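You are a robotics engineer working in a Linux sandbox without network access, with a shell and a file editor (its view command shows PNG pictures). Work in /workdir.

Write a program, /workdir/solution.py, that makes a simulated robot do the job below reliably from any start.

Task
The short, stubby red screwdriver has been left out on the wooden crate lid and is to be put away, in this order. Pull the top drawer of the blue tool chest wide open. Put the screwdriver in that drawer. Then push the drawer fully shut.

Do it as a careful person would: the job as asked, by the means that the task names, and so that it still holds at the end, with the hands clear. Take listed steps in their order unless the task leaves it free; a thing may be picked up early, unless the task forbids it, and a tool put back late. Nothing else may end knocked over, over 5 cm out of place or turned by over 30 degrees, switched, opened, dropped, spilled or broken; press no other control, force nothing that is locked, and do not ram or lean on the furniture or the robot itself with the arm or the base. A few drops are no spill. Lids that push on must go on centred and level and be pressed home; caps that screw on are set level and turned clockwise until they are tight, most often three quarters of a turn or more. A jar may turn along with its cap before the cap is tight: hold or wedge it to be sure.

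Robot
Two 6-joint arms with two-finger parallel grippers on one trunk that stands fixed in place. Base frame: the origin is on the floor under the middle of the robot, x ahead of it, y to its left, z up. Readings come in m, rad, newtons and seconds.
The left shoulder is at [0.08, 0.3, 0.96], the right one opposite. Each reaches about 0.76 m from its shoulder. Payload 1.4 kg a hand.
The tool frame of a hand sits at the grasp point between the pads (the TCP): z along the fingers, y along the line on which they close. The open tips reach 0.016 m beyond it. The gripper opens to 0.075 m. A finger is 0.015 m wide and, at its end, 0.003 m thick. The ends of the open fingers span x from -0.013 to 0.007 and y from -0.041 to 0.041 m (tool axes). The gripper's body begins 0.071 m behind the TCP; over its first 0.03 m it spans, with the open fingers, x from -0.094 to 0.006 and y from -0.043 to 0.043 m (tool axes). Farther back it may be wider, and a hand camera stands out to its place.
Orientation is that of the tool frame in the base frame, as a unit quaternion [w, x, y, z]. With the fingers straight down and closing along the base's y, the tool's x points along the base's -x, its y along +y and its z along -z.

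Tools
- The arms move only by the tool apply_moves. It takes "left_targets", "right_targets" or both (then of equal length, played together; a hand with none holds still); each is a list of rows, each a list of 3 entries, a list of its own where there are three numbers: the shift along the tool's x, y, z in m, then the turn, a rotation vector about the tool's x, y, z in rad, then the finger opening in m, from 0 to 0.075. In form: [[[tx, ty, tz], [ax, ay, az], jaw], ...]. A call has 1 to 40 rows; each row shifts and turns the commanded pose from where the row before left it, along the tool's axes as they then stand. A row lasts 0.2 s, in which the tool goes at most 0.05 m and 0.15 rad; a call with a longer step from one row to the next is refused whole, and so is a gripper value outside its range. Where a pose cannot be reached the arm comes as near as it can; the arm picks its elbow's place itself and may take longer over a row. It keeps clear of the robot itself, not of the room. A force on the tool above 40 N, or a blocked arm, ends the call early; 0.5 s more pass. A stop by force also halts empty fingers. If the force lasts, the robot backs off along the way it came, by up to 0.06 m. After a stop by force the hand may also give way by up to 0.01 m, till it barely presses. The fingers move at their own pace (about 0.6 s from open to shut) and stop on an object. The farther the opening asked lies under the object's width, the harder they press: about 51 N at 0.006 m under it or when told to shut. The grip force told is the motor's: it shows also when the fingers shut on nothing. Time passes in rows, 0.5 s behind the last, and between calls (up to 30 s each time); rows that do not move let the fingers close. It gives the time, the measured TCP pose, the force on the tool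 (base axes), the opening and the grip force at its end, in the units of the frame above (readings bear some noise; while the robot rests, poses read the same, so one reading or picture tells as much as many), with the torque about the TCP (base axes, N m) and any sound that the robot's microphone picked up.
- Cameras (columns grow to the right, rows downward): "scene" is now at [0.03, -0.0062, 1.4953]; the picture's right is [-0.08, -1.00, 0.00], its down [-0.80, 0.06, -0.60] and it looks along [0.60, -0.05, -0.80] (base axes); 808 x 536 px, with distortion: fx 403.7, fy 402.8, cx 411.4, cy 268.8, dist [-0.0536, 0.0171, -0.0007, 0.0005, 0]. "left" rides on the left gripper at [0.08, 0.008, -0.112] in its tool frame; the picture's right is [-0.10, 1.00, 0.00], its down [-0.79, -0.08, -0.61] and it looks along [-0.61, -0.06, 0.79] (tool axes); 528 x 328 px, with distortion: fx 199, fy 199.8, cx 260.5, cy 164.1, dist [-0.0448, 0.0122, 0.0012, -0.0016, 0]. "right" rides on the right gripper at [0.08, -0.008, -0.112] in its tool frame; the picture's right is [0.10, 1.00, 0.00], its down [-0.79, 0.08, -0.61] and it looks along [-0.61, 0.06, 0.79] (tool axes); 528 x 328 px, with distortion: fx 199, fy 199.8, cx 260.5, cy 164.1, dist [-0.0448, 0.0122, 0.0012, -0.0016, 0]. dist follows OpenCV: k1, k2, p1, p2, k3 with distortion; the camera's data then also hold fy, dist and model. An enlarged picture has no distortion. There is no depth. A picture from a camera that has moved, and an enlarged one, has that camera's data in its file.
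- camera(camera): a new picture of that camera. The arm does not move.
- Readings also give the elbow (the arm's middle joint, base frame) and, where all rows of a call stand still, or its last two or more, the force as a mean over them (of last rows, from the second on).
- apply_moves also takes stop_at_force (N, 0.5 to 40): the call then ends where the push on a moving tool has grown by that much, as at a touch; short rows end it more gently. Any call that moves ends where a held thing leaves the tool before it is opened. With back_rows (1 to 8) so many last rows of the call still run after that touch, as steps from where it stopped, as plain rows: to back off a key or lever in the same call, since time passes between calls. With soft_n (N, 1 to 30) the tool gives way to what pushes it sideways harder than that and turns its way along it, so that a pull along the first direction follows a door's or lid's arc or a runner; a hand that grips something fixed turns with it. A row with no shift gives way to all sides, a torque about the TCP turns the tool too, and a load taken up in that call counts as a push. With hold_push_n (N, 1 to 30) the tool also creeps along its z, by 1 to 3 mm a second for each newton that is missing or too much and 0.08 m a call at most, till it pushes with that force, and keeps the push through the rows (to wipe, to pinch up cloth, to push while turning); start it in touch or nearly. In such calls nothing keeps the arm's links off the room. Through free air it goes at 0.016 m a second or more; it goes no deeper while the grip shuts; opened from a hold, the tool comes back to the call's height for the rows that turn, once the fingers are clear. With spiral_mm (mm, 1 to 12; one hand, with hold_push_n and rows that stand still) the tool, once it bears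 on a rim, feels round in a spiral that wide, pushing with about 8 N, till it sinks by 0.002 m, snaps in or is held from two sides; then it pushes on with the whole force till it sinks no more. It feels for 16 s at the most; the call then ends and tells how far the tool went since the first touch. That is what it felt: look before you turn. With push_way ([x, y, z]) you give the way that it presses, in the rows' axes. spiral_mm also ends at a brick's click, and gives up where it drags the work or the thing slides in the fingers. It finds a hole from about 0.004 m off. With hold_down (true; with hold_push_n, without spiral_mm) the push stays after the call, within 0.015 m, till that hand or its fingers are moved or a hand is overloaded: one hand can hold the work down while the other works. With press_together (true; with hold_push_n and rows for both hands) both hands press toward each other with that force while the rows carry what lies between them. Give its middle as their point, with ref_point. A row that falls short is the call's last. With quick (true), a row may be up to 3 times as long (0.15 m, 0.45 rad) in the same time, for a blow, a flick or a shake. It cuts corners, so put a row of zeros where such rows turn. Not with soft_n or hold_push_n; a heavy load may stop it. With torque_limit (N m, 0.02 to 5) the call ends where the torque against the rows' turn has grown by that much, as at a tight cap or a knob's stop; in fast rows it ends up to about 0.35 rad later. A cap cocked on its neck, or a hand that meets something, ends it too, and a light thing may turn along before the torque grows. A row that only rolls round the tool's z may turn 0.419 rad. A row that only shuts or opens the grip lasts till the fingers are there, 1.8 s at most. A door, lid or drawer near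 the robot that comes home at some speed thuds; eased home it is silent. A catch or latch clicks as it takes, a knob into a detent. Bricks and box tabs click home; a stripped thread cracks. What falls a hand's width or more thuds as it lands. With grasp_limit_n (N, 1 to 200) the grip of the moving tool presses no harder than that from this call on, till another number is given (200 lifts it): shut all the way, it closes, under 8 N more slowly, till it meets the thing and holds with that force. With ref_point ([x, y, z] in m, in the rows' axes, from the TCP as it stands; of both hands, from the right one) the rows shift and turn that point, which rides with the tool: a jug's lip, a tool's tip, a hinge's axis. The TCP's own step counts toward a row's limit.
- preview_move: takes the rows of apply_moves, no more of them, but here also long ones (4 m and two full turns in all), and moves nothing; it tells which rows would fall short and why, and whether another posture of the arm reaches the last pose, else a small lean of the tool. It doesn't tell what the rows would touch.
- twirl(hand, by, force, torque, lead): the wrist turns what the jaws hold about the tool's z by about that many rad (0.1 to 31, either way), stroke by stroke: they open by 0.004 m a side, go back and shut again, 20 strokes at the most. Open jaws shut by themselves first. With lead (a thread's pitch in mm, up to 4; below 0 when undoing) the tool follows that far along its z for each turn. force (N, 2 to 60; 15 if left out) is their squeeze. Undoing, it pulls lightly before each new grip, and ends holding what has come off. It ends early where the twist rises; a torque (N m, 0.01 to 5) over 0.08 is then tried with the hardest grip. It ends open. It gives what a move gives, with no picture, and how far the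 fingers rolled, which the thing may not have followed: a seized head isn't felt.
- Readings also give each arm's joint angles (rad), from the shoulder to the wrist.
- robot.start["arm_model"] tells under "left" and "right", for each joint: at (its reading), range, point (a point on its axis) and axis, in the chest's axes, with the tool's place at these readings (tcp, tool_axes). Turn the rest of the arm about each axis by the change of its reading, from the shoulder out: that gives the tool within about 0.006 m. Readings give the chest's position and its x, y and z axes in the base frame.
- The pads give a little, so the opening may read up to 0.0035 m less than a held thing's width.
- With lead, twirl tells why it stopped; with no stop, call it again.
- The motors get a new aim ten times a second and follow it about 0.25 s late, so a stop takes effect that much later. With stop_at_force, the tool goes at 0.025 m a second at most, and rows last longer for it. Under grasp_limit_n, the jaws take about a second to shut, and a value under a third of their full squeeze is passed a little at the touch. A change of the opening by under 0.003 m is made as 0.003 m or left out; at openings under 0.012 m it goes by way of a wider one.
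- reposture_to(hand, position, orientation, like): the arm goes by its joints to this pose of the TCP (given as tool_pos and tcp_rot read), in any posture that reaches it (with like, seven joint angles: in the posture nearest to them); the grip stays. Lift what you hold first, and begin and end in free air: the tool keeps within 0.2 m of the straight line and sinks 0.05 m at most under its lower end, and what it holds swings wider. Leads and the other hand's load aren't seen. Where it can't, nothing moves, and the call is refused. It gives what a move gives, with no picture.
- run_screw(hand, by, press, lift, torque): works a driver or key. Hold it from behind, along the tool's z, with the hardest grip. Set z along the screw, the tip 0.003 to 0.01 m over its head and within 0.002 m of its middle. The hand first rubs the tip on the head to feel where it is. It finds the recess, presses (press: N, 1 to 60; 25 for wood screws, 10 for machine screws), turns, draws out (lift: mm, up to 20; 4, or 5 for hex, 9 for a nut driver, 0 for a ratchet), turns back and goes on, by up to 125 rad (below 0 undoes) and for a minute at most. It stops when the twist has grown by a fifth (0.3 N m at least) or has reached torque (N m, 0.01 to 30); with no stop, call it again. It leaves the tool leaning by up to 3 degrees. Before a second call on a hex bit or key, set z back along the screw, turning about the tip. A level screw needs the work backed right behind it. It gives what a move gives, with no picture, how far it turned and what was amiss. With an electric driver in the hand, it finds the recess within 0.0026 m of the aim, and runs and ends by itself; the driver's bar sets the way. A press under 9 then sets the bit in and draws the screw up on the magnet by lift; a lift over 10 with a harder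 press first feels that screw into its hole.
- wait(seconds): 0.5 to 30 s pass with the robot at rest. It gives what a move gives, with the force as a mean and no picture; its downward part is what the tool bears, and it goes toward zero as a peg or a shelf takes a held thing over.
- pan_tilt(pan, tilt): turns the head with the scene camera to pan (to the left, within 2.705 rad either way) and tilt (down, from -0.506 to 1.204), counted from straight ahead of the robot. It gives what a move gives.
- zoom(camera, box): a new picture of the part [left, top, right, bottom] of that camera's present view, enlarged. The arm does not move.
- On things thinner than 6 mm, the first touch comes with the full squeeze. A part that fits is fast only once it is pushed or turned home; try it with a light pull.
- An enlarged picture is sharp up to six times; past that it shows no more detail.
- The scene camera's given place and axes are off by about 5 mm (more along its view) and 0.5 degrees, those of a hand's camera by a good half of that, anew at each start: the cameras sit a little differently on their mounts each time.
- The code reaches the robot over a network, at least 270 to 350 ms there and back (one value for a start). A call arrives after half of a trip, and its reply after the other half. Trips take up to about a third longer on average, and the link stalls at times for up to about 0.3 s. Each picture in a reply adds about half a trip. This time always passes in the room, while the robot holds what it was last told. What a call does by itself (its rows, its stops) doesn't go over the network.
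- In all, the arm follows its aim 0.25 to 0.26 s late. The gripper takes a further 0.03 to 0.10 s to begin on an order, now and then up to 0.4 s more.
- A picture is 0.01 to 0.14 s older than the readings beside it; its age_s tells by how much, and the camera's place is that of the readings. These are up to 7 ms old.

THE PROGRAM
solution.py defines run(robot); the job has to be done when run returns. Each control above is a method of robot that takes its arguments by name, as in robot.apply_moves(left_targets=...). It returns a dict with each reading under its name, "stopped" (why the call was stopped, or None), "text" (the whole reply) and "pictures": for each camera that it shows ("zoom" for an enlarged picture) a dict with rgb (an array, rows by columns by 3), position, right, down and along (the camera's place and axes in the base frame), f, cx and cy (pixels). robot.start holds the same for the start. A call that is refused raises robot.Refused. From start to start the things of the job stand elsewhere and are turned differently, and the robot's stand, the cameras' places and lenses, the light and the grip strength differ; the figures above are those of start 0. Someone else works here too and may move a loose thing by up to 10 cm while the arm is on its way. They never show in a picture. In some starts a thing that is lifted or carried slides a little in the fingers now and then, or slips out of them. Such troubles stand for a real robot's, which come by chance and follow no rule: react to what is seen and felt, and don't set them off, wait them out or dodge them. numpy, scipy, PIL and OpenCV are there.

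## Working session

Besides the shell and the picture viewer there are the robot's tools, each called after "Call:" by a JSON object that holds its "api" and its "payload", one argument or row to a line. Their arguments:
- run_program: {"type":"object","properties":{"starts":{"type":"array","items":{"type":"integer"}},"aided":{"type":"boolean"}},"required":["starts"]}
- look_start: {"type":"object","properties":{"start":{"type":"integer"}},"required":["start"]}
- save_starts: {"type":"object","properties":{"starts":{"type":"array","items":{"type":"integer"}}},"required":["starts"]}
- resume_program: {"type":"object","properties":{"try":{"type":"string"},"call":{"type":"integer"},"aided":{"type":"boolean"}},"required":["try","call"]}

Start 0 reads:
t: 0.0
left_tool_pos: [0.3993, 0.3021, 0.8869]
left_tcp_rot: [0.007, -0.001, 1.0, 0.003]
left_force: [-0.3, 0.9, 0.4]
left_moment: [-0.03, 0.0, -0.01]
left_finger_gap: 0.0749
left_finger_force: 0.2
left_joint angles: [-0.003, 0.461, 0.0, 1.627, 1.04, 1.576, -0.002]
left_elbow: [0.1969, 0.3, 1.197]
right_tool_pos: [0.3963, -0.3018, 0.8846]
right_tcp_rot: [-0.001, 0.0, 1.0, 0.0]
right_force: [-0.1, 0.1, 0.0]
right_moment: [0.02, 0.02, 0.0]
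right_finger_gap: 0.0749
right_finger_force: 0.1
right_joint angles: [-0.005, 0.466, 0.0, 1.63, 1.047, 1.571, -0.005]
right_elbow: [0.1988, -0.3009, 1.196]
chest position: [-0.0002, 0.0, 0.9601]
chest axes: [[1.0, 0.0, 0.0], [0.0, 1.0, 0.0], [0.0, 0.0, 1.0]]
head pan, tilt: [-0.08, 0.925]
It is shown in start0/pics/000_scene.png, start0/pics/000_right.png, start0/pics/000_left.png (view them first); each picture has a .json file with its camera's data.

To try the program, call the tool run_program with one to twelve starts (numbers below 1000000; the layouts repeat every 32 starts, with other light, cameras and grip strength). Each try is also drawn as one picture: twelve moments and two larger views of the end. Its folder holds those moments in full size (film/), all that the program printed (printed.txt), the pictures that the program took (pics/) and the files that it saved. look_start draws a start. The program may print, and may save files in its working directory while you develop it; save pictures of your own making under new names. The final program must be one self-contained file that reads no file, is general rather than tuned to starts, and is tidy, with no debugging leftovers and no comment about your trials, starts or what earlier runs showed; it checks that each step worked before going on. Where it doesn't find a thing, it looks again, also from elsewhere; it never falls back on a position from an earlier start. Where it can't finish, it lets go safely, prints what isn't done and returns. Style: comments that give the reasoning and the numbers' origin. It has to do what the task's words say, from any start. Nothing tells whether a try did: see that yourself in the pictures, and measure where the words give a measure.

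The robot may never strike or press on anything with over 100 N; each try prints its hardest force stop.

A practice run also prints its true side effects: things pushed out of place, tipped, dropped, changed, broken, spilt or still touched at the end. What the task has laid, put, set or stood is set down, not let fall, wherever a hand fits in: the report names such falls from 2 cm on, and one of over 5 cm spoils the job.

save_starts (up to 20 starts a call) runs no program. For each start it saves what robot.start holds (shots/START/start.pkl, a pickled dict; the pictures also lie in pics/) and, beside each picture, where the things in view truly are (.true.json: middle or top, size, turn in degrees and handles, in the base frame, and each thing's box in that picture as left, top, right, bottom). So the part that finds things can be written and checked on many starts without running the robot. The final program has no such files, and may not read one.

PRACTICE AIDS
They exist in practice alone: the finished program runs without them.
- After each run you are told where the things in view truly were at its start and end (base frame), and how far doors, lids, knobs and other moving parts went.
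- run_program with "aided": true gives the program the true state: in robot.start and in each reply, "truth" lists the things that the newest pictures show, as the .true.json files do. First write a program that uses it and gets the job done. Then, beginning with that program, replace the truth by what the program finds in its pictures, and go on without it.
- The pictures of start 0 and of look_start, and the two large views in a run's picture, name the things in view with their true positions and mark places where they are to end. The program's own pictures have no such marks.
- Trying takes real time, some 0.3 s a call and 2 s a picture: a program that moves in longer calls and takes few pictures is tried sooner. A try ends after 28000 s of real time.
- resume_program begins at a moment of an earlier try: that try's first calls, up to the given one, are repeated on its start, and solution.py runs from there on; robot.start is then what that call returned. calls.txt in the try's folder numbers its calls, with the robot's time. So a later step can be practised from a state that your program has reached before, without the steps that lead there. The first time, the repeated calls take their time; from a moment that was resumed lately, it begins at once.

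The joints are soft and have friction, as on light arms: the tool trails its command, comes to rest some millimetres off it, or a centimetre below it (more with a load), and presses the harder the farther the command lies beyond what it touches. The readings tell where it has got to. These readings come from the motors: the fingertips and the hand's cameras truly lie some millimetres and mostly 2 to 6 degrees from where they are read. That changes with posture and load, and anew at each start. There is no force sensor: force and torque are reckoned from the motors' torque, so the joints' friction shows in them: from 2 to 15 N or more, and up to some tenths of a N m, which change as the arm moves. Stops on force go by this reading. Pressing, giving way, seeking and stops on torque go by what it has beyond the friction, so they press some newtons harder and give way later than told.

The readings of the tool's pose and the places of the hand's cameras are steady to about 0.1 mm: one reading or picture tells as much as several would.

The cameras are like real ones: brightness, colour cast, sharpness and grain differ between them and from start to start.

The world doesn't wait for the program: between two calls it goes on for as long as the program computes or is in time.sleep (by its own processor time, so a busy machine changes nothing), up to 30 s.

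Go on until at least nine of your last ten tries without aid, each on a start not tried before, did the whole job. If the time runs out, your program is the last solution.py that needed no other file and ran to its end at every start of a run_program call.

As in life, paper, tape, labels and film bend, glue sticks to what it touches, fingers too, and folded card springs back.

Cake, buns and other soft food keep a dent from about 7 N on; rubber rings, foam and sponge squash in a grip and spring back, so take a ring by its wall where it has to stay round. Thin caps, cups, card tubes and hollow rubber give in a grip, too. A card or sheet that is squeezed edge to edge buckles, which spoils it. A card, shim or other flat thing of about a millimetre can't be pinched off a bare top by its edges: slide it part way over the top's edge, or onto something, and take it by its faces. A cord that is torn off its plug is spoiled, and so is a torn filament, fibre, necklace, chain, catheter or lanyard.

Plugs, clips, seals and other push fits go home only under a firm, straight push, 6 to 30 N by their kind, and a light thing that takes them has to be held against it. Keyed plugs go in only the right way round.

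```bash
cd /workdir; ls -laR . | head -50; cat start0/pics/*.json; nproc; free -g; python3 -c "import sys,numpy,scipy,cv2,PIL;print(sys.version,numpy.__version__,scipy.__version__,cv2.__version__,PIL.__version__)"
```

```text
.:
total 16
drwxr-xr-x  4 agent agent 4096 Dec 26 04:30 .
drwxr-xr-x 22 root  root  4096 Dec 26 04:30 ..
drwxr-xr-x  2 agent agent 4096 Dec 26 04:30 pics
drwxr-xr-x  3 agent agent 4096 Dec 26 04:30 start0

./pics:
total 8
drwxr-xr-x 2 agent agent 4096 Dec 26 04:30 .
drwxr-xr-x 4 agent agent 4096 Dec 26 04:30 ..

./start0:
total 12
drwxr-xr-x 3 agent agent 4096 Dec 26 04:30 .
drwxr-xr-x 4 agent agent 4096 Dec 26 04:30 ..
drwxr-xr-x 2 agent agent 4096 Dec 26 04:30 pics

./start0/pics:
total 964
drwxr-xr-x 2 agent agent   4096 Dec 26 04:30 .
drwxr-xr-x 3 agent agent   4096 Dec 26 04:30 ..
-rw-r--r-- 1 agent agent    277 Jan  1  1970 000_left.json
-rw-r--r-- 1 agent agent 221879 Jan  1  1970 000_left.png
-rw-r--r-- 1 agent agent    278 Jan  1  1970 000_right.json
-rw-r--r-- 1 agent agent 225719 Jan  1  1970 000_right.png
-rw-r--r-- 1 agent agent    276 Jan  1  1970 000_scene.json
-rw-r--r-- 1 agent agent 509246 Jan  1  1970 000_scene.png
{"position": [0.3176, 0.3089, 0.9968], "right": [0.0966, 0.9953, 0.0067], "down": [0.7786, -0.0798, 0.6224], "along": [0.6201, -0.055, -0.7826], "f": 199.0, "cx": 260.5, "cy": 164.1, "fy": 199.8, "dist": [-0.0448, 0.0122, 0.0012, -0.0016, 0], "model": "radial", "age_s": 0.092}{"position": [0.3161, -0.3097, 0.9969], "right": [-0.0981, 0.9952, 0.0015], "down": [0.7882, 0.0768, 0.6106], "along": [0.6076, 0.0611, -0.7919], "f": 199.0, "cx": 260.5, "cy": 164.1, "fy": 199.8, "dist": [-0.0448, 0.0122, 0.0012, -0.0016, 0], "model": "radial", "age_s": 0.094}{"position": [0.03, -0.0062, 1.4953], "right": [-0.0808, -0.9967, 0.0],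 "down": [-0.7965, 0.0646, -0.6011], "along": [0.5992, -0.0486, -0.7991], "f": 403.7, "cx": 411.4, "cy": 268.8, "fy": 402.8, "dist": [-0.0536, 0.0171, -0.0007, 0.0005, 0], "model": "radial", "age_s": 0.09}2
               total        used        free      shared  buff/cache   available
Mem:               3           0           3           0           0           3
Swap:              0           0           0
3.13.15 (main, Aug  5 2026, 12:25:43) [GCC 15.3.0] 2.3.5 1.16.1 4.12.0 12.3.0
```

View /workdir/start0/pics/000_scene.png

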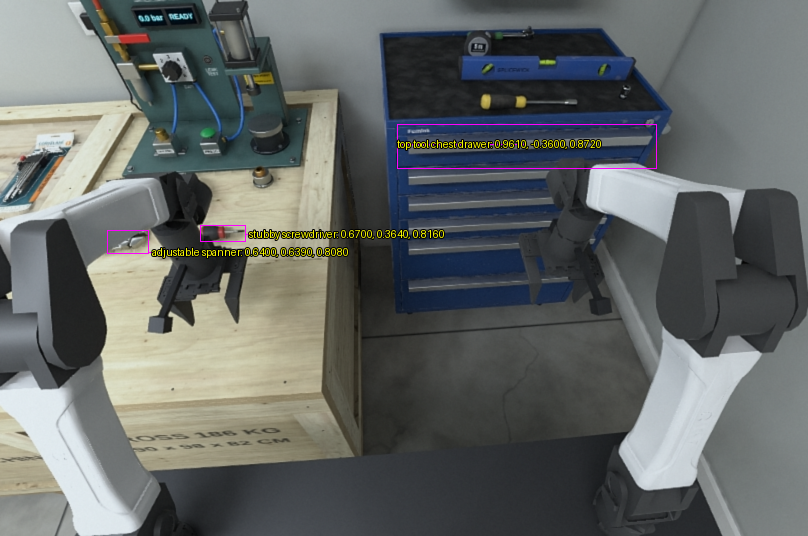

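View /workdir/start0/pics/000_right.png

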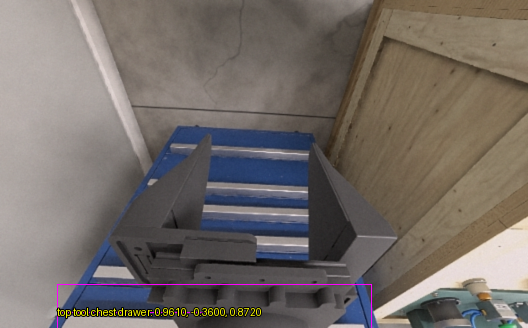

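View /workdir/start0/pics/000_left.png

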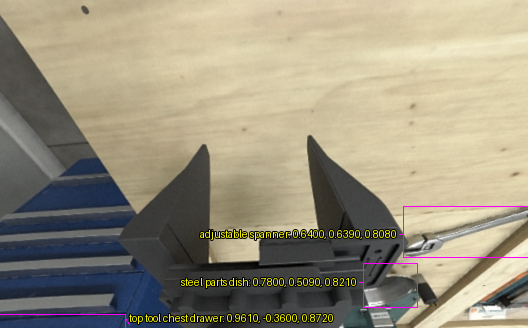

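Call:
{"api": "save_starts", "payload": {
  "starts": [0,1,2,3,4,5,6,7,8,9,10,11,12,13,14,15]
}}

```text
shots/0: start.pkl, pics/000_scene.true.json, pics/000_right.true.json, pics/000_left.true.json
shots/1: start.pkl, pics/000_scene.true.json, pics/000_right.true.json, pics/000_left.true.json
shots/2: start.pkl, pics/000_scene.true.json, pics/000_right.true.json, pics/000_left.true.json
shots/3: start.pkl, pics/000_scene.true.json, pics/000_right.true.json, pics/000_left.true.json
shots/4: start.pkl, pics/000_scene.true.json, pics/000_right.true.json, pics/000_left.true.json
shots/5: start.pkl, pics/000_scene.true.json, pics/000_right.true.json, pics/000_left.true.json
shots/6: start.pkl, pics/000_scene.true.json, pics/000_right.true.json, pics/000_left.true.json
shots/7: start.pkl, pics/000_scene.true.json, pics/000_right.true.json, pics/000_left.true.json
shots/8: start.pkl, pics/000_scene.true.json, pics/000_right.true.json, pics/000_left.true.json
shots/9: start.pkl, pics/000_scene.true.json, pics/000_right.true.json, pics/000_left.true.json
shots/10: start.pkl, pics/000_scene.true.json, pics/000_right.true.json, pics/000_left.true.json
shots/11: start.pkl, pics/000_scene.true.json, pics/000_right.true.json, pics/000_left.true.json
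shots/12: start.pkl, pics/000_scene.true.json, pics/000_right.true.json, pics/000_left.true.json
shots/13: start.pkl, pics/000_scene.true.json, pics/000_right.true.json, pics/000_left.true.json
shots/14: start.pkl, pics/000_scene.true.json, pics/000_right.true.json, pics/000_left.true.json
shots/15: start.pkl, pics/000_scene.true.json, pics/000_right.true.json, pics/000_left.true.json
```

```bash
cd /workdir; cat shots/0/pics/000_scene.true.json; echo; python3 -c "
import pickle,pprint,numpy as np
s=pickle.load(open('shots/0/start.pkl','rb'))
for k,v in s.items():
    if k=='pictures':
        for c,p in v.items():
            print(c,{a:(b.shape if a=='rgb' else b) for a,b in p.items()})
    else: print(k,':',v)
"
```

```text
{"time_s": 0.0, "things": [{"name": "top tool chest drawer", "centre": [0.961, -0.36, 0.872], "handles": [[0.798, -0.36, 0.912]], "moves": "slides", "axis": [-1.0, 0.0, 0.0], "now": 0.0, "shut_open": [0.0, 0.375], "box": [397, 124, 656, 168]}, {"name": "stubby screwdriver", "centre": [0.67, 0.364, 0.816], "size": [0.095, 0.036, 0.033], "yaw": -82.0, "tilt": 0, "foot_top_z": [0.8, 0.833], "handles": [[0.666, 0.39, 0.816]], "box": [200, 225, 245, 241]}, {"name": "adjustable spanner", "centre": [0.64, 0.639, 0.808], "size": [0.208, 0.056, 0.015], "yaw": -65.0, "tilt": 0, "foot_top_z": [0.8, 0.815], "handles": [[0.625, 0.673, 0.805]], "box": [107, 230, 148, 253]}, {"name": "steel parts dish", "centre": [0.78, 0.509, 0.821], "size": [0.15, 0.146, 0.042], "yaw": -90.0, "tilt": 0, "foot_top_z": [0.8, 0.842]}]}
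stopped : None
text : t: 0.0
left_tool_pos: [0.3993, 0.3021, 0.8869]
left_tcp_rot: [0.007, -0.001, 1.0, 0.003]
left_force: [-0.3, 0.9, 0.4]
left_moment: [-0.03, 0.0, -0.01]
left_finger_gap: 0.0749
left_finger_force: 0.2
left_joint angles: [-0.003, 0.461, 0.0, 1.627, 1.04, 1.576, -0.002]
left_elbow: [0.1969, 0.3, 1.197]
right_tool_pos: [0.3963, -0.3018, 0.8846]
right_tcp_rot: [-0.001, 0.0, 1.0, 0.0]
right_force: [-0.1, 0.1, 0.0]
right_moment: [0.02, 0.02, 0.0]
right_finger_gap: 0.0749
right_finger_force: 0.1
right_joint angles: [-0.005, 0.466, 0.0, 1.63, 1.047, 1.571, -0.005]
right_elbow: [0.1988, -0.3009, 1.196]
chest position: [-0.0002, 0.0, 0.9601]
chest axes: [[1.0, 0.0, 0.0], [0.0, 1.0, 0.0], [0.0, 0.0, 1.0]]
head pan, tilt: [-0.08, 0.925]
t : 0.0
left_tool_pos : [0.3993, 0.3021, 0.8869]
left_tcp_rot : [0.007, -0.001, 1.0, 0.003]
left_force : [-0.3, 0.9, 0.4]
left_moment : [-0.03, 0.0, -0.01]
left_finger_gap : 0.0749
left_finger_force : 0.2
left_joint angles : [-0.003, 0.461, 0.0, 1.627, 1.04, 1.576, -0.002]
left_elbow : [0.1969, 0.3, 1.197]
right_tool_pos : [0.3963, -0.3018, 0.8846]
right_tcp_rot : [-0.001, 0.0, 1.0, 0.0]
right_force : [-0.1, 0.1, 0.0]
right_moment : [0.02, 0.02, 0.0]
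right_finger_gap : 0.0749
right_finger_force : 0.1
right_joint angles : [-0.005, 0.466, 0.0, 1.63, 1.047, 1.571, -0.005]
right_elbow : [0.1988, -0.3009, 1.196]
chest position : [-0.0002, 0.0, 0.9601]
chest axes : [[1.0, 0.0, 0.0], [0.0, 1.0, 0.0], [0.0, 0.0, 1.0]]
head pan, tilt : [-0.08, 0.925]
scene {'position': array([ 0.03  , -0.0062,  1.4953]), 'right': array([-0.0808, -0.9967,  0.    ]), 'down': array([-0.7965,  0.0646, -0.6011]), 'along': array([ 0.5992, -0.0486, -0.7991]), 'f': 403.7, 'cx': 411.4, 'cy': 268.8, 'fy': 402.8, 'dist': array([-0.0536,  0.0171, -0.0007,  0.0005,  0.    ]), 'model': 'radial', 'age_s': 0.09, 'rgb': (536, 808, 3)}
right {'position': array([ 0.3161, -0.3097,  0.9969]), 'right': array([-0.0981,  0.9952,  0.0015]), 'down': array([0.7882, 0.0768, 0.6106]), 'along': array([ 0.6076,  0.0611, -0.7919]), 'f': 199.0, 'cx': 260.5, 'cy': 164.1, 'fy': 199.8, 'dist': array([-0.0448,  0.0122,  0.0012, -0.0016,  0.    ]), 'model': 'radial', 'age_s': 0.094, 'rgb': (328, 528, 3)}
left {'position': array([0.3176, 0.3089, 0.9968]), 'right': array([0.0966, 0.9953, 0.0067]), 'down': array([ 0.7786, -0.0798,  0.6224]), 'along': array([ 0.6201, -0.055 , -0.7826]), 'f': 199.0, 'cx': 260.5, 'cy': 164.1, 'fy': 199.8, 'dist': array([-0.0448,  0.0122,  0.0012, -0.0016,  0.    ]), 'model': 'radial', 'age_s': 0.092, 'rgb': (328, 528, 3)}
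arm_model : {'left': {'at': [-0.00349, 0.46042, 0.0, 1.62647, 1.04074, 1.57568, -0.00262], 'range': [[-2.58309, 3.01942], [-1.53589, 2.05949], [0.0, 0.0], [0.03491, 3.05433], [-1.53589, 1.53589], [0.03491, 3.10669], [-2.05949, 2.05949]], 'point': [[0.06, 0.3, -0.0409], [0.08, 0.3, 0.0], [0.08, 0.3, 0.0], [0.1973, 0.3005, 0.2365], [0.44, 0.3013, 0.1678], [0.4805, 0.3015, 0.0944], [0.4415, 0.3015, 0.0585]], 'axis': [[0.0, 0.0, -1.0], [-0.0035, 1.0, 0.0], [0.0, 0.0, 0.0], [-0.0035, 1.0, 0.0], [-0.0035, 1.0, 0.0], [0.9999, 0.0035, 0.014], [-0.0139, -0.0049, 0.9999]], 'slides': [False, False, False, False, False, False, False], 'tcp': [0.3993, 0.3021, -0.0731], 'tool_axes': [[-0.9999, -0.0009, -0.0139], [-0.001, 1.0, 0.0049], [0.0139, 0.0049, -0.9999]]}, 'right': {'at': [-0.00541, 0.46653, 0.0, 1.63049, 1.0465, 1.5701, -0.00611], 'range': [[-2.58309, 3.01942], [-1.53589, 2.05949], [0.0, 0.0], [0.03491, 3.05433], [-1.53589, 1.53589], [0.03491, 3.10669], [-2.05949, 2.05949]], 'point': [[0.06, -0.3, -0.0409], [0.08, -0.3001, 0.0], [0.08, -0.3001, 0.0], [0.1987, -0.3007, 0.2358], [0.4407, -0.302, 0.1647], [0.4801, -0.3023, 0.0906], [0.4405, -0.302, 0.0554]], 'axis': [[0.0, 0.0, 1.0], [0.0054, 1.0, 0.0], [0.0, 0.0, 0.0], [0.0054, 1.0, 0.0], [0.0054, 1.0, 0.0], [-1.0, 0.0054, 0.0019], [-0.0019, 0.0008, -1.0]], 'slides': [False, False, False, False, False, False, False], 'tcp': [0.3963, -0.3019, -0.0756], 'tool_axes': [[-1.0, -0.0007, 0.0019], [-0.0007, 1.0, 0.0008], [-0.0019, 0.0008, -1.0]]}}
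```

Call:
{"api": "save_starts", "payload": {
  "starts": [16,17,18,19,20,21,22,23,24,25,26,27,28,29,30,31]
}}

```text
shots/16: start.pkl, pics/000_scene.true.json, pics/000_right.true.json, pics/000_left.true.json
shots/17: start.pkl, pics/000_scene.true.json, pics/000_right.true.json, pics/000_left.true.json
shots/18: start.pkl, pics/000_scene.true.json, pics/000_right.true.json, pics/000_left.true.json
shots/19: start.pkl, pics/000_scene.true.json, pics/000_right.true.json, pics/000_left.true.json
shots/20: start.pkl, pics/000_scene.true.json, pics/000_right.true.json, pics/000_left.true.json
shots/21: start.pkl, pics/000_scene.true.json, pics/000_right.true.json, pics/000_left.true.json
shots/22: start.pkl, pics/000_scene.true.json, pics/000_right.true.json, pics/000_left.true.json
shots/23: start.pkl, pics/000_scene.true.json, pics/000_right.true.json, pics/000_left.true.json
shots/24: start.pkl, pics/000_scene.true.json, pics/000_right.true.json, pics/000_left.true.json
shots/25: start.pkl, pics/000_scene.true.json, pics/000_right.true.json, pics/000_left.true.json
shots/26: start.pkl, pics/000_scene.true.json, pics/000_right.true.json, pics/000_left.true.json
shots/27: start.pkl, pics/000_scene.true.json, pics/000_right.true.json, pics/000_left.true.json
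shots/28: start.pkl, pics/000_scene.true.json, pics/000_right.true.json, pics/000_left.true.json
shots/29: start.pkl, pics/000_scene.true.json, pics/000_right.true.json, pics/000_left.true.json
shots/30: start.pkl, pics/000_scene.true.json, pics/000_right.true.json, pics/000_left.true.json
shots/31: start.pkl, pics/000_scene.true.json, pics/000_right.true.json, pics/000_left.true.json
```

```bash
cd /workdir; python3 -c "
import json,pickle
for s in range(32):
    th={}
    for c in ['scene','left','right']:
        for t in json.load(open(f'shots/{s}/pics/000_{c}.true.json'))['things']:
            th.setdefault(t['name'],t)
    st=pickle.load(open(f'shots/{s}/start.pkl','rb'))
    d=th.get('top tool chest drawer');k=th.get('stubby screwdriver')
    print(s,'D',d['centre'],d['handles'],d['axis'],d['now'],d['shut_open'],'| S',k and (k['centre'],k['size'],k['yaw'],k['foot_top_z'],k['handles'],k.get('box')),st['head pan, tilt'],st['left_tool_pos'],st['right_tool_pos'])
    print('     ',[(n,t['centre']) for n,t in th.items() if n not in('top tool chest drawer','stubby screwdriver')])
"
python3 -c "
from PIL import Image,ImageDraw
for k in range(4):
    W=Image.new('RGB',(808*2,536*4))
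    for i in range(8):
        s=k*8+i
        im=Image.open(f'/workdir/shots/{s}/pics/000_scene.png').convert('RGB'); ImageDraw.Draw(im).text((5,5),str(s),fill=(255,0,0))
        W.paste(im,((i%2)*808,(i//2)*536))
    W.save(f'/workdir/pics/m{k}.png')
"
```

```text
0 D [0.961, -0.36, 0.872] [[0.798, -0.36, 0.912]] [-1.0, 0.0, 0.0] 0.0 [0.0, 0.375] | S ([0.67, 0.364, 0.816], [0.095, 0.036, 0.033], -82.0, [0.8, 0.833], [[0.666, 0.39, 0.816]], [200, 225, 245, 241]) [-0.08, 0.925] [0.3993, 0.3021, 0.8869] [0.3963, -0.3018, 0.8846]
      [('adjustable spanner', [0.64, 0.639, 0.808]), ('steel parts dish', [0.78, 0.509, 0.821])]
1 D [0.961, -0.21, 0.872] [[0.798, -0.21, 0.912]] [-1.0, 0.0, 0.0] 0.0 [0.0, 0.375] | S ([0.725, 0.391, 0.816], [0.095, 0.036, 0.033], 13.0, [0.8, 0.833], [[0.7, 0.385, 0.816]], [211, 335, 228, 365]) [-0.068, 0.639] [0.3974, 0.3033, 0.8854] [0.3978, -0.2995, 0.8844]
      []
2 D [0.961, -0.26, 0.872] [[0.798, -0.26, 0.912]] [-1.0, 0.0, 0.0] 0.0 [0.0, 0.375] | S ([0.685, 0.384, 0.816], [0.095, 0.036, 0.033], -96.0, [0.8, 0.833], [[0.688, 0.41, 0.816]], [303, 169, 325, 180]) [0.141, 1.033] [0.3983, 0.2994, 0.886] [0.3941, -0.3031, 0.8846]
      []
3 D [0.961, -0.26, 0.872] [[0.798, -0.26, 0.912]] [-1.0, 0.0, 0.0] 0.0 [0.0, 0.375] | S ([0.66, 0.424, 0.816], [0.095, 0.036, 0.033], 139.0, [0.8, 0.833], [[0.68, 0.407, 0.816]], [236, 268, 247, 281]) [-0.07, 0.827] [0.3988, 0.2993, 0.886] [0.3948, -0.3006, 0.8846]
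      []
4 D [0.961, -0.36, 0.872] [[0.798, -0.36, 0.912]] [-1.0, 0.0, 0.0] 0.0 [0.0, 0.375] | S ([0.699, 0.373, 0.816], [0.095, 0.036, 0.033], -106.0, [0.8, 0.833], [[0.706, 0.398, 0.816]], [243, 346, 277, 363]) [-0.026, 0.579] [0.3973, 0.3007, 0.8854] [0.394, -0.2997, 0.8846]
      [('adjustable spanner', [0.64, 0.65, 0.808]), ('steel parts dish', [0.78, 0.52, 0.821])]
5 D [0.961, -0.26, 0.872] [[0.798, -0.26, 0.912]] [-1.0, 0.0, 0.0] 0.0 [0.0, 0.375] | S ([0.625, 0.488, 0.816], [0.095, 0.036, 0.033], -145.0, [0.8, 0.833], [[0.646, 0.503, 0.816]], [235, 250, 251, 276]) [0.164, 0.827] [0.3965, 0.3029, 0.8871] [0.3977, -0.3014, 0.8844]
      [('adjustable spanner', [0.64, 0.676, 0.808])]
6 D [0.961, -0.36, 0.872] [[0.798, -0.36, 0.912]] [-1.0, 0.0, 0.0] 0.0 [0.0, 0.375] | S None [-0.08, 0.955] [0.3978, 0.3004, 0.8856] [0.3936, -0.3002, 0.8848]
      [('adjustable spanner', [0.64, 0.647, 0.808]), ('steel parts dish', [0.78, 0.517, 0.821])]
7 D [0.911, -0.21, 0.872] [[0.748, -0.21, 0.912]] [-1.0, 0.0, 0.0] 0.0 [0.0, 0.375] | S ([0.614, 0.485, 0.816], [0.095, 0.036, 0.033], -112.0, [0.8, 0.833], [[0.624, 0.509, 0.816]], [182, 313, 220, 337]) [0.058, 0.712] [0.3974, 0.2984, 0.8828] [0.3976, -0.3033, 0.8844]
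      [('bronze bush', [0.8, 0.45, 0.832]), ('rod gland', [0.8, 0.45, 0.815])]
8 D [0.911, -0.26, 0.872] [[0.748, -0.26, 0.912]] [-1.0, 0.0, 0.0] 0.0 [0.0, 0.375] | S ([0.639, 0.349, 0.816], [0.095, 0.036, 0.033], -125.0, [0.8, 0.833], [[0.654, 0.37, 0.816]], [291, 229, 317, 253]) [0.117, 0.888] [0.3965, 0.3023, 0.885] [0.3942, -0.2997, 0.884]
      [('bronze bush', [0.8, 0.4, 0.832]), ('rod gland', [0.8, 0.4, 0.815]), ('nut driver', [0.835, -0.262, 0.975])]
9 D [0.961, -0.21, 0.872] [[0.798, -0.21, 0.912]] [-1.0, 0.0, 0.0] 0.0 [0.0, 0.375] | S ([0.662, 0.521, 0.816], [0.095, 0.036, 0.033], 137.0, [0.8, 0.833], [[0.681, 0.503, 0.816]], [276, 159, 300, 173]) [0.271, 0.991] [0.3956, 0.3007, 0.886] [0.3973, -0.2971, 0.8842]
      []
10 D [0.961, -0.26, 0.872] [[0.798, -0.26, 0.912]] [-1.0, 0.0, 0.0] 0.0 [0.0, 0.375] | S ([0.642, 0.374, 0.816], [0.095, 0.036, 0.033], -66.0, [0.8, 0.833], [[0.632, 0.398, 0.816]], [264, 220, 297, 233]) [0.115, 0.909] [0.3967, 0.2988, 0.885] [0.3975, -0.3013, 0.8847]
      []
11 D [0.961, -0.26, 0.872] [[0.798, -0.26, 0.912]] [-1.0, 0.0, 0.0] 0.0 [0.0, 0.375] | S ([0.728, 0.403, 0.816], [0.095, 0.036, 0.033], 8.0, [0.8, 0.833], [[0.702, 0.4, 0.816]], [180, 308, 199, 341]) [-0.129, 0.721] [0.3972, 0.3026, 0.8848] [0.3973, -0.2993, 0.8843]
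      [('adjustable spanner', [0.64, 0.675, 0.808])]
12 D [0.961, -0.36, 0.872] [[0.798, -0.36, 0.912]] [-1.0, 0.0, 0.0] 0.0 [0.0, 0.375] | S ([0.662, 0.379, 0.816], [0.095, 0.036, 0.033], 71.0, [0.8, 0.833], [[0.654, 0.354, 0.816]], [309, 346, 329, 362]) [0.133, 0.586] [0.3968, 0.2975, 0.8849] [0.3972, -0.2994, 0.8841]
      [('adjustable spanner', [0.683, 0.61, 0.808])]
13 D [0.961, -0.26, 0.872] [[0.798, -0.26, 0.912]] [-1.0, 0.0, 0.0] 0.0 [0.0, 0.375] | S ([0.7, 0.32, 0.816], [0.095, 0.036, 0.033], 8.0, [0.8, 0.833], [[0.674, 0.316, 0.816]], [326, 237, 344, 268]) [0.197, 0.81] [0.3978, 0.2992, 0.886] [0.3985, -0.3035, 0.8847]
      []
14 D [0.961, -0.26, 0.872] [[0.798, -0.26, 0.912]] [-1.0, 0.0, 0.0] 0.0 [0.0, 0.375] | S ([0.65, 0.422, 0.816], [0.095, 0.036, 0.033], 103.0, [0.8, 0.833], [[0.656, 0.397, 0.816]], [234, 302, 254, 316]) [-0.094, 0.763] [0.397, 0.3017, 0.8852] [0.3975, -0.2996, 0.8842]
      []
15 D [0.961, -0.21, 0.872] [[0.798, -0.21, 0.912]] [-1.0, 0.0, 0.0] 0.0 [0.0, 0.375] | S ([0.627, 0.548, 0.816], [0.095, 0.036, 0.033], 64.0, [0.8, 0.833], [[0.616, 0.525, 0.816]], [200, 367, 217, 381]) [0.014, 0.604] [0.3985, 0.2973, 0.8858] [0.3964, -0.3003, 0.8846]
      []
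16 D [0.961, -0.36, 0.872] [[0.798, -0.36, 0.912]] [-1.0, 0.0, 0.0] 0.0 [0.0, 0.375] | S ([0.747, 0.319, 0.816], [0.095, 0.036, 0.033], -162.0, [0.8, 0.833], [[0.772, 0.327, 0.816]], [195, 222, 214, 254]) [-0.225, 0.894] [0.3996, 0.2997, 0.886] [0.3979, -0.299, 0.8842]
      [('adjustable spanner', [0.685, 0.61, 0.808])]
17 D [0.961, -0.21, 0.872] [[0.798, -0.21, 0.912]] [-1.0, 0.0, 0.0] 0.0 [0.0, 0.375] | S ([0.661, 0.393, 0.816], [0.095, 0.036, 0.033], 170.0, [0.8, 0.833], [[0.687, 0.389, 0.816]], [241, 258, 263, 284]) [0.054, 0.812] [0.3954, 0.2991, 0.8856] [0.3965, -0.3033, 0.8846]
      []
18 D [0.961, -0.26, 0.872] [[0.798, -0.26, 0.912]] [-1.0, 0.0, 0.0] 0.0 [0.0, 0.375] | S None [0.187, 0.693] [0.3981, 0.3025, 0.8856] [0.398, -0.303, 0.8843]
      [('adjustable spanner', [0.64, 0.676, 0.808])]
19 D [0.961, -0.21, 0.872] [[0.798, -0.21, 0.912]] [-1.0, 0.0, 0.0] 0.0 [0.0, 0.375] | S ([0.69, 0.412, 0.816], [0.095, 0.036, 0.033], 44.0, [0.8, 0.833], [[0.671, 0.394, 0.816]], [190, 242, 208, 259]) [-0.113, 0.895] [0.3992, 0.2998, 0.8858] [0.3997, -0.2996, 0.8847]
      []
20 D [0.961, -0.26, 0.872] [[0.798, -0.26, 0.912]] [-1.0, 0.0, 0.0] 0.0 [0.0, 0.375] | S ([0.664, 0.502, 0.816], [0.095, 0.036, 0.033], -144.0, [0.8, 0.833], [[0.685, 0.517, 0.816]], [248, 211, 255, 219]) [0.147, 0.923] [0.3972, 0.2977, 0.8843] [0.3938, -0.2996, 0.8844]
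      []
21 D [0.961, -0.21, 0.872] [[0.798, -0.21, 0.912]] [-1.0, 0.0, 0.0] 0.0 [0.0, 0.375] | S ([0.688, 0.38, 0.816], [0.095, 0.036, 0.033], -38.0, [0.8, 0.833], [[0.667, 0.396, 0.816]], [182, 264, 217, 291]) [-0.082, 0.827] [0.397, 0.2993, 0.8852] [0.3973, -0.3027, 0.8846]
      []
22 D [0.961, -0.26, 0.872] [[0.798, -0.26, 0.912]] [-1.0, 0.0, 0.0] 0.0 [0.0, 0.375] | S None [0.019, 0.693] [0.3976, 0.3033, 0.8853] [0.3966, -0.3031, 0.8841]
      []
23 D [0.861, -0.26, 0.872] [[0.698, -0.26, 0.912]] [-1.0, 0.0, 0.0] 0.0 [0.0, 0.375] | S ([0.657, 0.382, 0.816], [0.095, 0.036, 0.033], -168.0, [0.8, 0.833], [[0.682, 0.388, 0.816]], [166, 316, 185, 349]) [-0.173, 0.742] [0.3979, 0.303, 0.8859] [0.3983, -0.3032, 0.8845]
      [('bronze bush', [0.75, 0.4, 0.832]), ('rod gland', [0.75, 0.4, 0.815]), ('nut driver', [0.785, -0.262, 0.975]), ('steel parts dish', [0.733, 0.58, 0.821]), ('adjustable spanner', [0.593, 0.71, 0.808])]
24 D [0.911, -0.21, 0.872] [[0.748, -0.21, 0.912]] [-1.0, 0.0, 0.0] 0.0 [0.0, 0.375] | S ([0.564, 0.506, 0.816], [0.095, 0.036, 0.033], 105.0, [0.8, 0.833], [[0.571, 0.481, 0.816]], [201, 189, 248, 208]) [0.194, 0.988] [0.3968, 0.2993, 0.8854] [0.3979, -0.3028, 0.8846]
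      [('bronze bush', [0.8, 0.45, 0.832]), ('rod gland', [0.8, 0.45, 0.815])]
25 D [0.911, -0.26, 0.872] [[0.748, -0.26, 0.912]] [-1.0, 0.0, 0.0] 0.0 [0.0, 0.375] | S ([0.604, 0.502, 0.816], [0.095, 0.036, 0.033], -43.0, [0.8, 0.833], [[0.585, 0.52, 0.816]], [176, 334, 206, 357]) [0.052, 0.712] [0.3969, 0.2998, 0.8853] [0.3972, -0.303, 0.8846]
      [('bronze bush', [0.8, 0.4, 0.832]), ('rod gland', [0.8, 0.4, 0.815]), ('nut driver', [0.835, -0.262, 0.975])]
26 D [0.911, -0.26, 0.872] [[0.748, -0.26, 0.912]] [-1.0, 0.0, 0.0] 0.0 [0.0, 0.375] | S None [0.143, 0.686] [0.3988, 0.3024, 0.8866] [0.3975, -0.3008, 0.8845]
      [('bronze bush', [0.8, 0.4, 0.832]), ('rod gland', [0.8, 0.4, 0.815]), ('nut driver', [0.835, -0.262, 0.975])]
27 D [0.961, -0.26, 0.872] [[0.798, -0.26, 0.912]] [-1.0, 0.0, 0.0] 0.0 [0.0, 0.375] | S ([0.703, 0.421, 0.816], [0.095, 0.036, 0.033], 83.0, [0.8, 0.833], [[0.7, 0.395, 0.816]], [207, 223, 232, 239]) [-0.045, 0.901] [0.3998, 0.3005, 0.8859] [0.3973, -0.3028, 0.8845]
      []
28 D [0.961, -0.26, 0.872] [[0.798, -0.26, 0.912]] [-1.0, 0.0, 0.0] 0.0 [0.0, 0.375] | S None [0.286, 0.869] [0.397, 0.3033, 0.8859] [0.3983, -0.3007, 0.8847]
      []
29 D [0.961, -0.26, 0.872] [[0.798, -0.26, 0.912]] [-1.0, 0.0, 0.0] 0.0 [0.0, 0.375] | S ([0.71, 0.355, 0.816], [0.095, 0.036, 0.033], 38.0, [0.8, 0.833], [[0.69, 0.339, 0.816]], [250, 259, 273, 286]) [0.023, 0.798] [0.3983, 0.2973, 0.8854] [0.3973, -0.303, 0.8842]
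      []
30 D [0.961, -0.26, 0.872] [[0.798, -0.26, 0.912]] [-1.0, 0.0, 0.0] 0.0 [0.0, 0.375] | S ([0.66, 0.356, 0.816], [0.095, 0.036, 0.033], -150.0, [0.8, 0.833], [[0.682, 0.369, 0.816]], [235, 262, 254, 293]) [-0.049, 0.824] [0.3997, 0.299, 0.8852] [0.3979, -0.3029, 0.8843]
      [('adjustable spanner', [0.64, 0.671, 0.808])]
31 D [0.911, -0.26, 0.872] [[0.748, -0.26, 0.912]] [-1.0, 0.0, 0.0] 0.0 [0.0, 0.375] | S ([0.625, 0.343, 0.816], [0.095, 0.036, 0.033], 82.0, [0.8, 0.833], [[0.622, 0.317, 0.816]], [233, 218, 267, 233]) [0.005, 0.944] [0.3965, 0.2995, 0.885] [0.3983, -0.2998, 0.8843]
      [('bronze bush', [0.8, 0.4, 0.832]), ('rod gland', [0.8, 0.4, 0.815]), ('nut driver', [0.835, -0.262, 0.975])]
```

View /workdir/pics/m0.png

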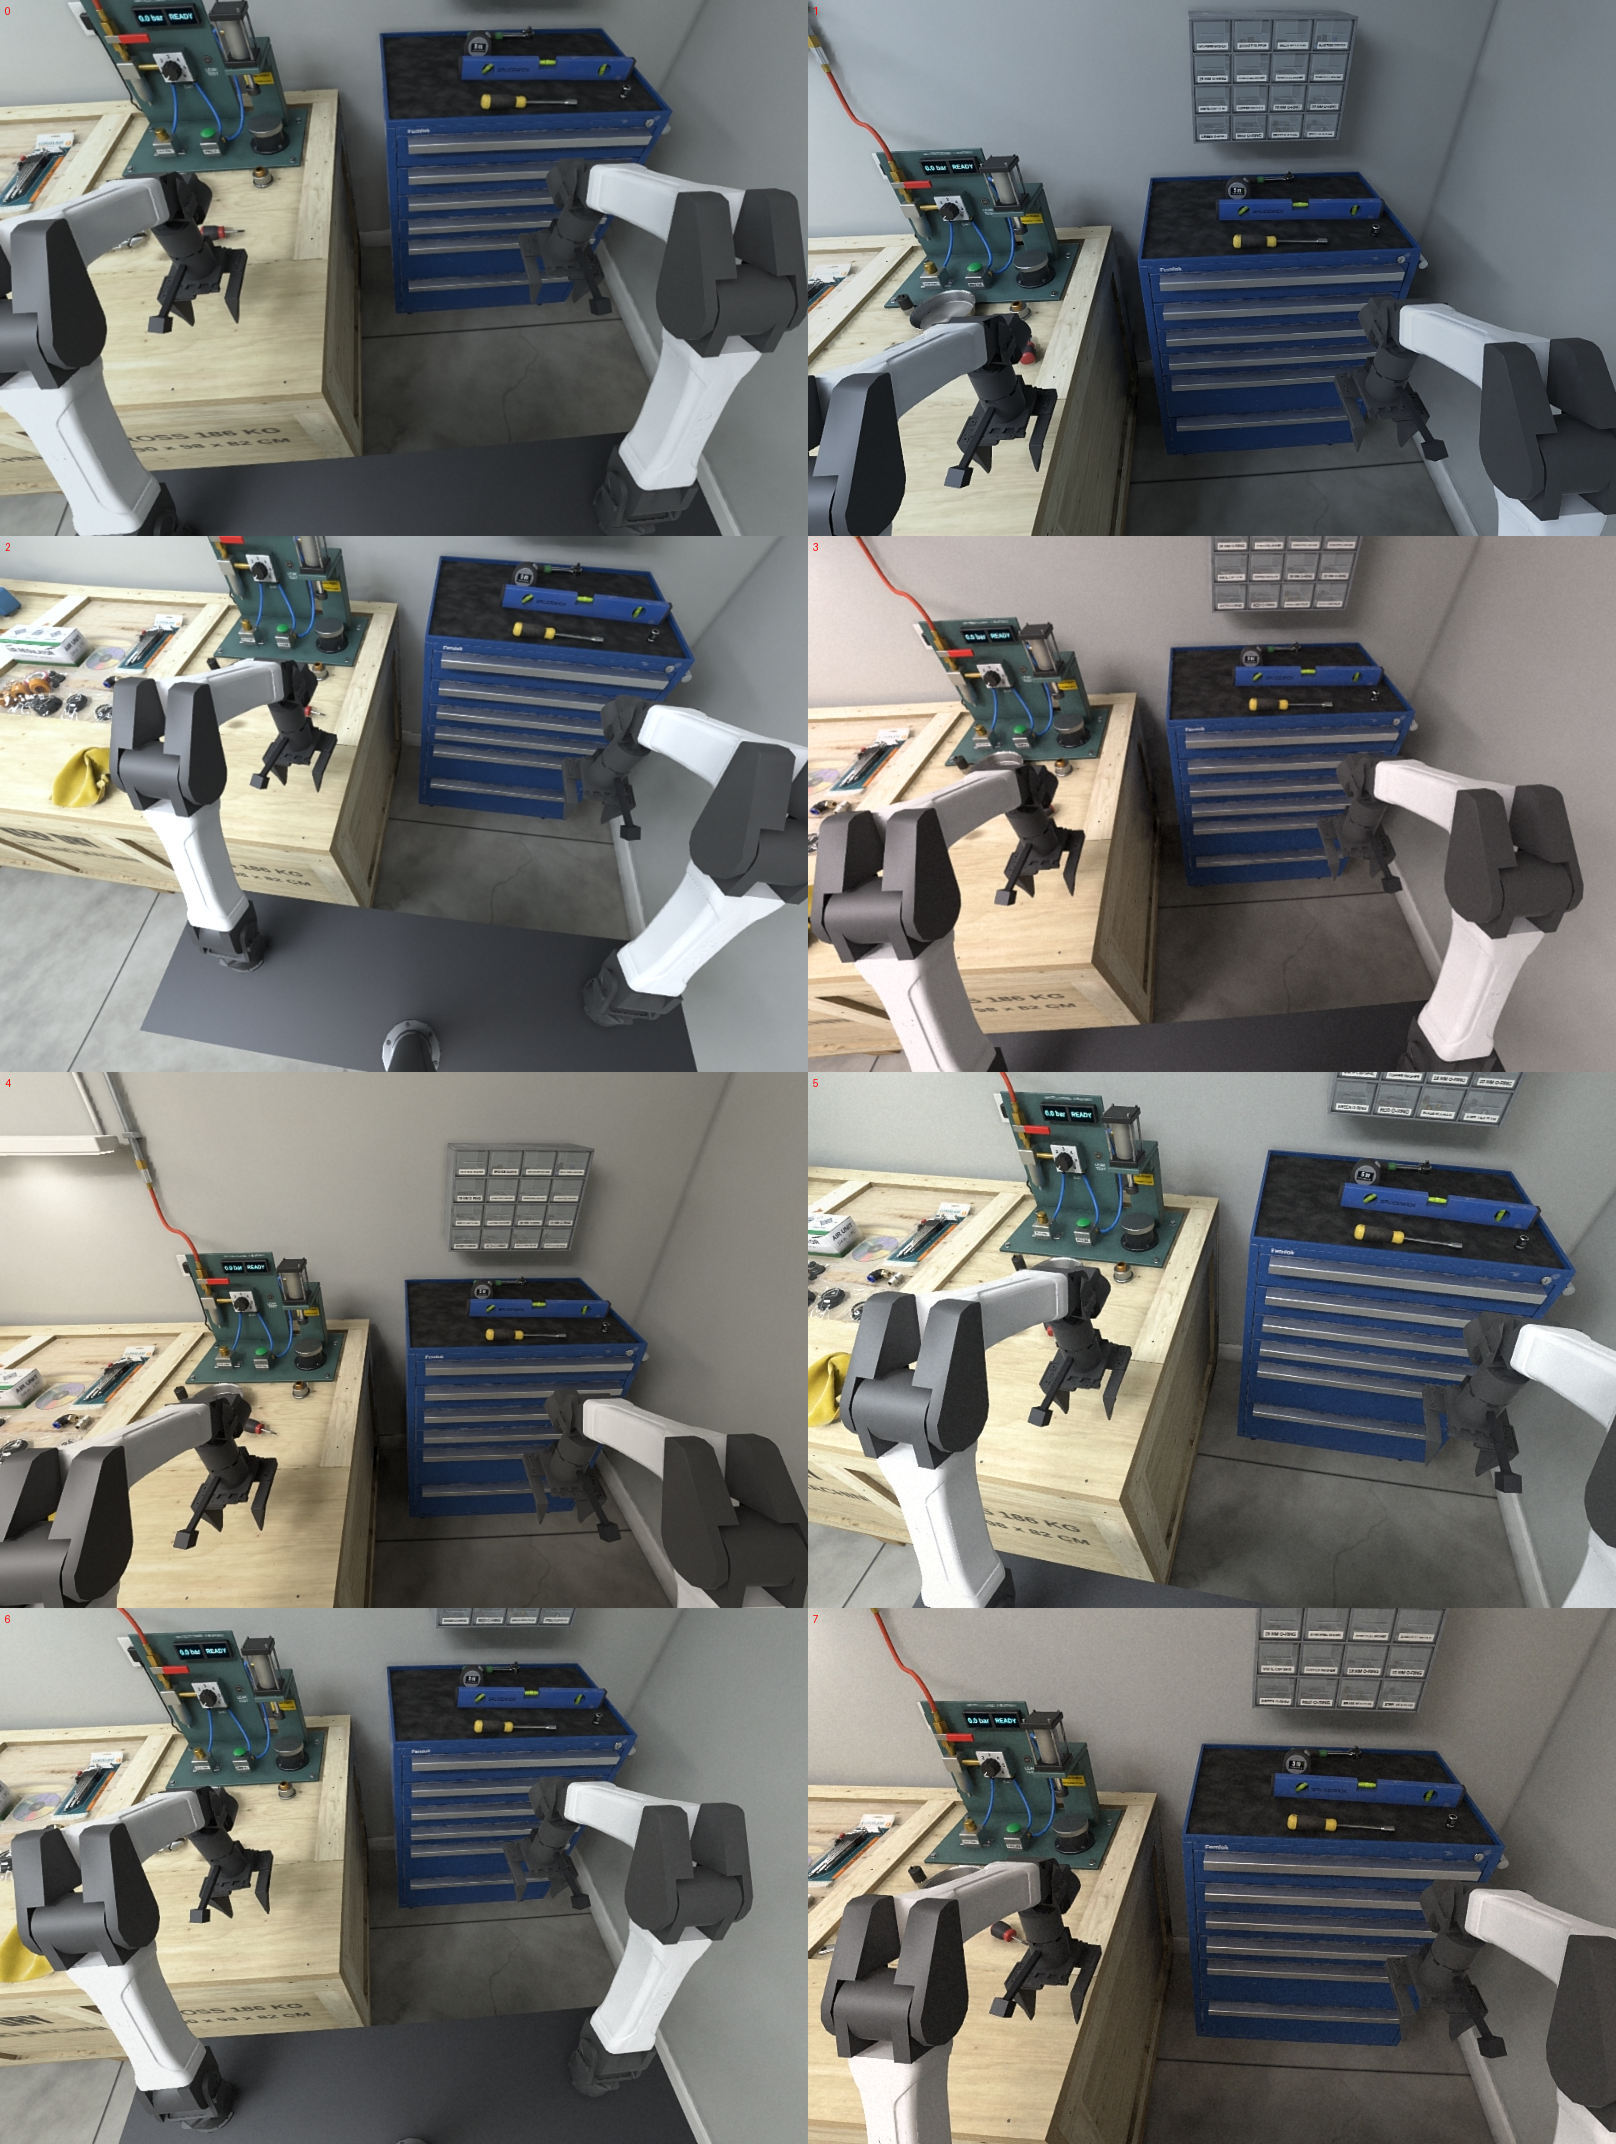

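```bash
mkdir -p /workdir/dev; cd /workdir; cat > dev/kin.py <<'EOF'
import numpy as np
from scipy.spatial.transform import Rotation as Rot
def rv(v): return Rot.from_rotvec(np.asarray(v,float)).as_matrix()
def quat_R(q): return Rot.from_quat([q[1],q[2],q[3],q[0]]).as_matrix()
def R_quat(R):
    x,y,z,w=Rot.from_matrix(R).as_quat(); return [float(w),float(x),float(y),float(z)]
def unit(v):
    v=np.asarray(v,float); return v/np.linalg.norm(v)
class Kin:
    def __init__(s,start,hand):
        m=start['arm_model'][hand]
        s.idx=[i for i,a in enumerate(m['axis']) if np.linalg.norm(a)>0.5]
        c=np.array(start['chest position']); A=np.array(start['chest axes']).T
        s.at=np.array(m['at'])[s.idx]; s.rng=np.array(m['range'])[s.idx]
        s.pt=np.array(m['point'])[s.idx]@A.T+c
        s.ax=np.array([unit(m['axis'][i]) for i in s.idx])@A.T
        s.tcp=A@np.array(m['tcp'])+c
        U,_,V=np.linalg.svd(A@np.array(m['tool_axes']).T); s.R0=U@V
    def fk(s,q,full=False):
        R=np.eye(3);t=np.zeros(3);P=[];X=[]
        for i in range(6):
            P.append(R@s.pt[i]+t);X.append(R@s.ax[i])
            a=s.ax[i];d=q[i]-s.at[i]
            K=np.array([[0,-a[2],a[1]],[a[2],0,-a[0]],[-a[1],a[0],0]])
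            Ri=np.eye(3)+np.sin(d)*K+(1-np.cos(d))*K@K
            t=t+R@(s.pt[i]-Ri@s.pt[i]);R=R@Ri
        p=R@s.tcp+t;Rt=R@s.R0
        return (p,Rt,np.array(P),np.array(X)) if full else (p,Rt)
    def ik(s,p,R,q0=None,margin=0.05,it=60):
        q=np.array(s.at if q0 is None else q0,float)
        lo=s.rng[:,0]+margin;hi=s.rng[:,1]-margin
        for _ in range(it):
            pc,Rc,P,X=s.fk(q,True)
            e=np.r_[p-pc,0.2*Rot.from_matrix(R@Rc.T).as_rotvec()]
            if np.linalg.norm(e)<2e-4:break
            J=np.vstack([np.cross(X,pc-P).T,0.2*X.T])
            dq=J.T@np.linalg.solve(J@J.T+1e-4*np.eye(6),e)
            n=np.abs(dq).max()
            q=np.clip(q+dq*min(1,0.4/n),lo,hi)
        return q,np.linalg.norm(e)
def tool_R(head,pitch,roll=0.0):
    """fingers point along heading `head`, `pitch` below level; roll about the tool z"""
    R0=np.array([[0,0,1],[0,1,0],[-1,0,0]],float)
    return rv([0,0,head])@rv([0,pitch,0])@R0@rv([0,0,roll])
EOF
cat > dev/t1.py <<'EOF'
import pickle,sys; sys.path.insert(0,'/workdir/dev')
from kin import *
np.set_printoptions(precision=2,suppress=True,linewidth=200)
st=pickle.load(open('/workdir/shots/0/start.pkl','rb'))
K=Kin(st,'right')
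print(tool_R(0,np.pi/2),K.R0)
for roll in (0,90,-90):
  for pitch in (0,15,30,45,60,75,90):
    out=[]
    for x in (0.3,0.35,0.4,0.45,0.5,0.6,0.7,0.75,0.78,0.8,0.82):
        q,e=K.ik(np.array([x,-0.3,0.912]),tool_R(0,np.radians(pitch),np.radians(roll)))
        out.append('%.2f'%x if e<1e-3 else ' -- ')
    print(roll,pitch,' '.join(out))
EOF
python3 dev/t1.py
cat > /tmp/body.py <<'EOF'

import time
def rows_to(p0,R0,p1,R1,jaw,step=0.04,turn=0.12):
    w=Rot.from_matrix(R0.T@R1).as_rotvec()
    n=int(max(1,np.ceil(np.linalg.norm(p1-p0)/step),np.ceil(np.linalg.norm(w)/turn)))
    rows=[];R=R0
    for i in range(n):
        rows.append([(R.T@(p1-p0)/n).tolist(),(w/n).tolist(),jaw]);R=R@rv(w/n)
    return rows
def run(robot):
    np.set_printoptions(precision=4,suppress=True,linewidth=200)
    s=robot.start
    r=robot.pan_tilt(pan=-0.35,tilt=0.65); print(r['text'], list(r['pictures']))
    r=robot.camera(camera='scene'); print(r['text'])
    r=robot.zoom(camera='scene',box=[250,200,400,300]);print(r['text'],{k:(v if k!='rgb' else v.shape) for k,v in r['pictures']['zoom'].items()})
    r=robot.zoom(camera='scene',box=[450,200,600,300])
    def go(h,p,R,jaw=0.075):
        nonlocal s
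        p0=np.array(s[h+'_tool_pos']);R0=quat_R(s[h+'_tcp_rot'])
        s=robot.apply_moves(**{h+'_targets':rows_to(p0,R0,np.array(p),R,jaw)})
        print('GO',h,p,list(s['pictures']));print(s['text'])
    go('left',[0.45,0.35,1.0],tool_R(0,np.radians(90)))
    go('left',[0.3,0.6,1.0],tool_R(0.8,np.radians(90)))
    robot.pan_tilt(pan=0.5,tilt=0.75)
    robot.camera(camera='scene')
    robot.zoom(camera='scene',box=[340,220,480,313])
    go('right',[0.55,-0.3,0.95],tool_R(0,np.radians(45)))
    go('right',[0.70,-0.3,0.92],tool_R(0,np.radians(20),np.radians(90)))
    robot.camera(camera='right')
    go('right',[0.72,-0.15,0.912],tool_R(0.5,np.radians(0),np.radians(-90)))
    robot.camera(camera='right')
EOF
cat dev/kin.py /tmp/body.py > solution.py
```

```text
[[-1.  0.  0.]
 [ 0.  1.  0.]
 [-0.  0. -1.]] [[-1. -0. -0.]
 [-0.  1.  0.]
 [ 0.  0. -1.]]
0 0  --   --   --   --   --  0.60 0.70 0.75 0.78 0.80 0.82
0 15  --   --  0.40 0.45 0.50 0.60 0.70 0.75 0.78 0.80  -- 
0 30 0.30 0.35 0.40 0.45 0.50 0.60 0.70 0.75  --   --   -- 
0 45 0.30 0.35 0.40 0.45 0.50 0.60 0.70  --   --   --   -- 
0 60 0.30 0.35 0.40 0.45 0.50 0.60  --   --   --   --   -- 
0 75 0.30 0.35 0.40 0.45 0.50  --   --   --   --   --   -- 
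0 90 0.30 0.35 0.40 0.45 0.50  --   --   --   --   --   -- 
90 0  --   --   --   --   --  0.60 0.70 0.75 0.78 0.80 0.82
90 15  --   --   --  0.45 0.50 0.60 0.70 0.75 0.78 0.80 0.82
90 30  --  0.35 0.40 0.45 0.50 0.60 0.70 0.75 0.78  --   -- 
90 45 0.30 0.35 0.40 0.45 0.50 0.60 0.70 0.75  --   --   -- 
90 60 0.30 0.35 0.40 0.45 0.50 0.60  --   --   --   --   -- 
90 75 0.30 0.35 0.40 0.45 0.50 0.60  --   --   --   --   -- 
90 90 0.30 0.35 0.40 0.45 0.50  --   --   --   --   --   -- 
-90 0  --   --   --   --   --  0.60 0.70 0.75 0.78 0.80 0.82
-90 15  --   --   --  0.45 0.50 0.60 0.70 0.75 0.78 0.80 0.82
-90 30  --  0.35 0.40 0.45 0.50 0.60 0.70 0.75 0.78  --   -- 
-90 45 0.30 0.35 0.40 0.45 0.50 0.60 0.70 0.75  --   --   -- 
-90 60 0.30 0.35 0.40 0.45 0.50 0.60  --   --   --   --   -- 
-90 75 0.30 0.35 0.40 0.45 0.50 0.60  --   --   --   --   -- 
-90 90 0.30 0.35 0.40 0.45 0.50  --   --   --   --   --   -- 
```

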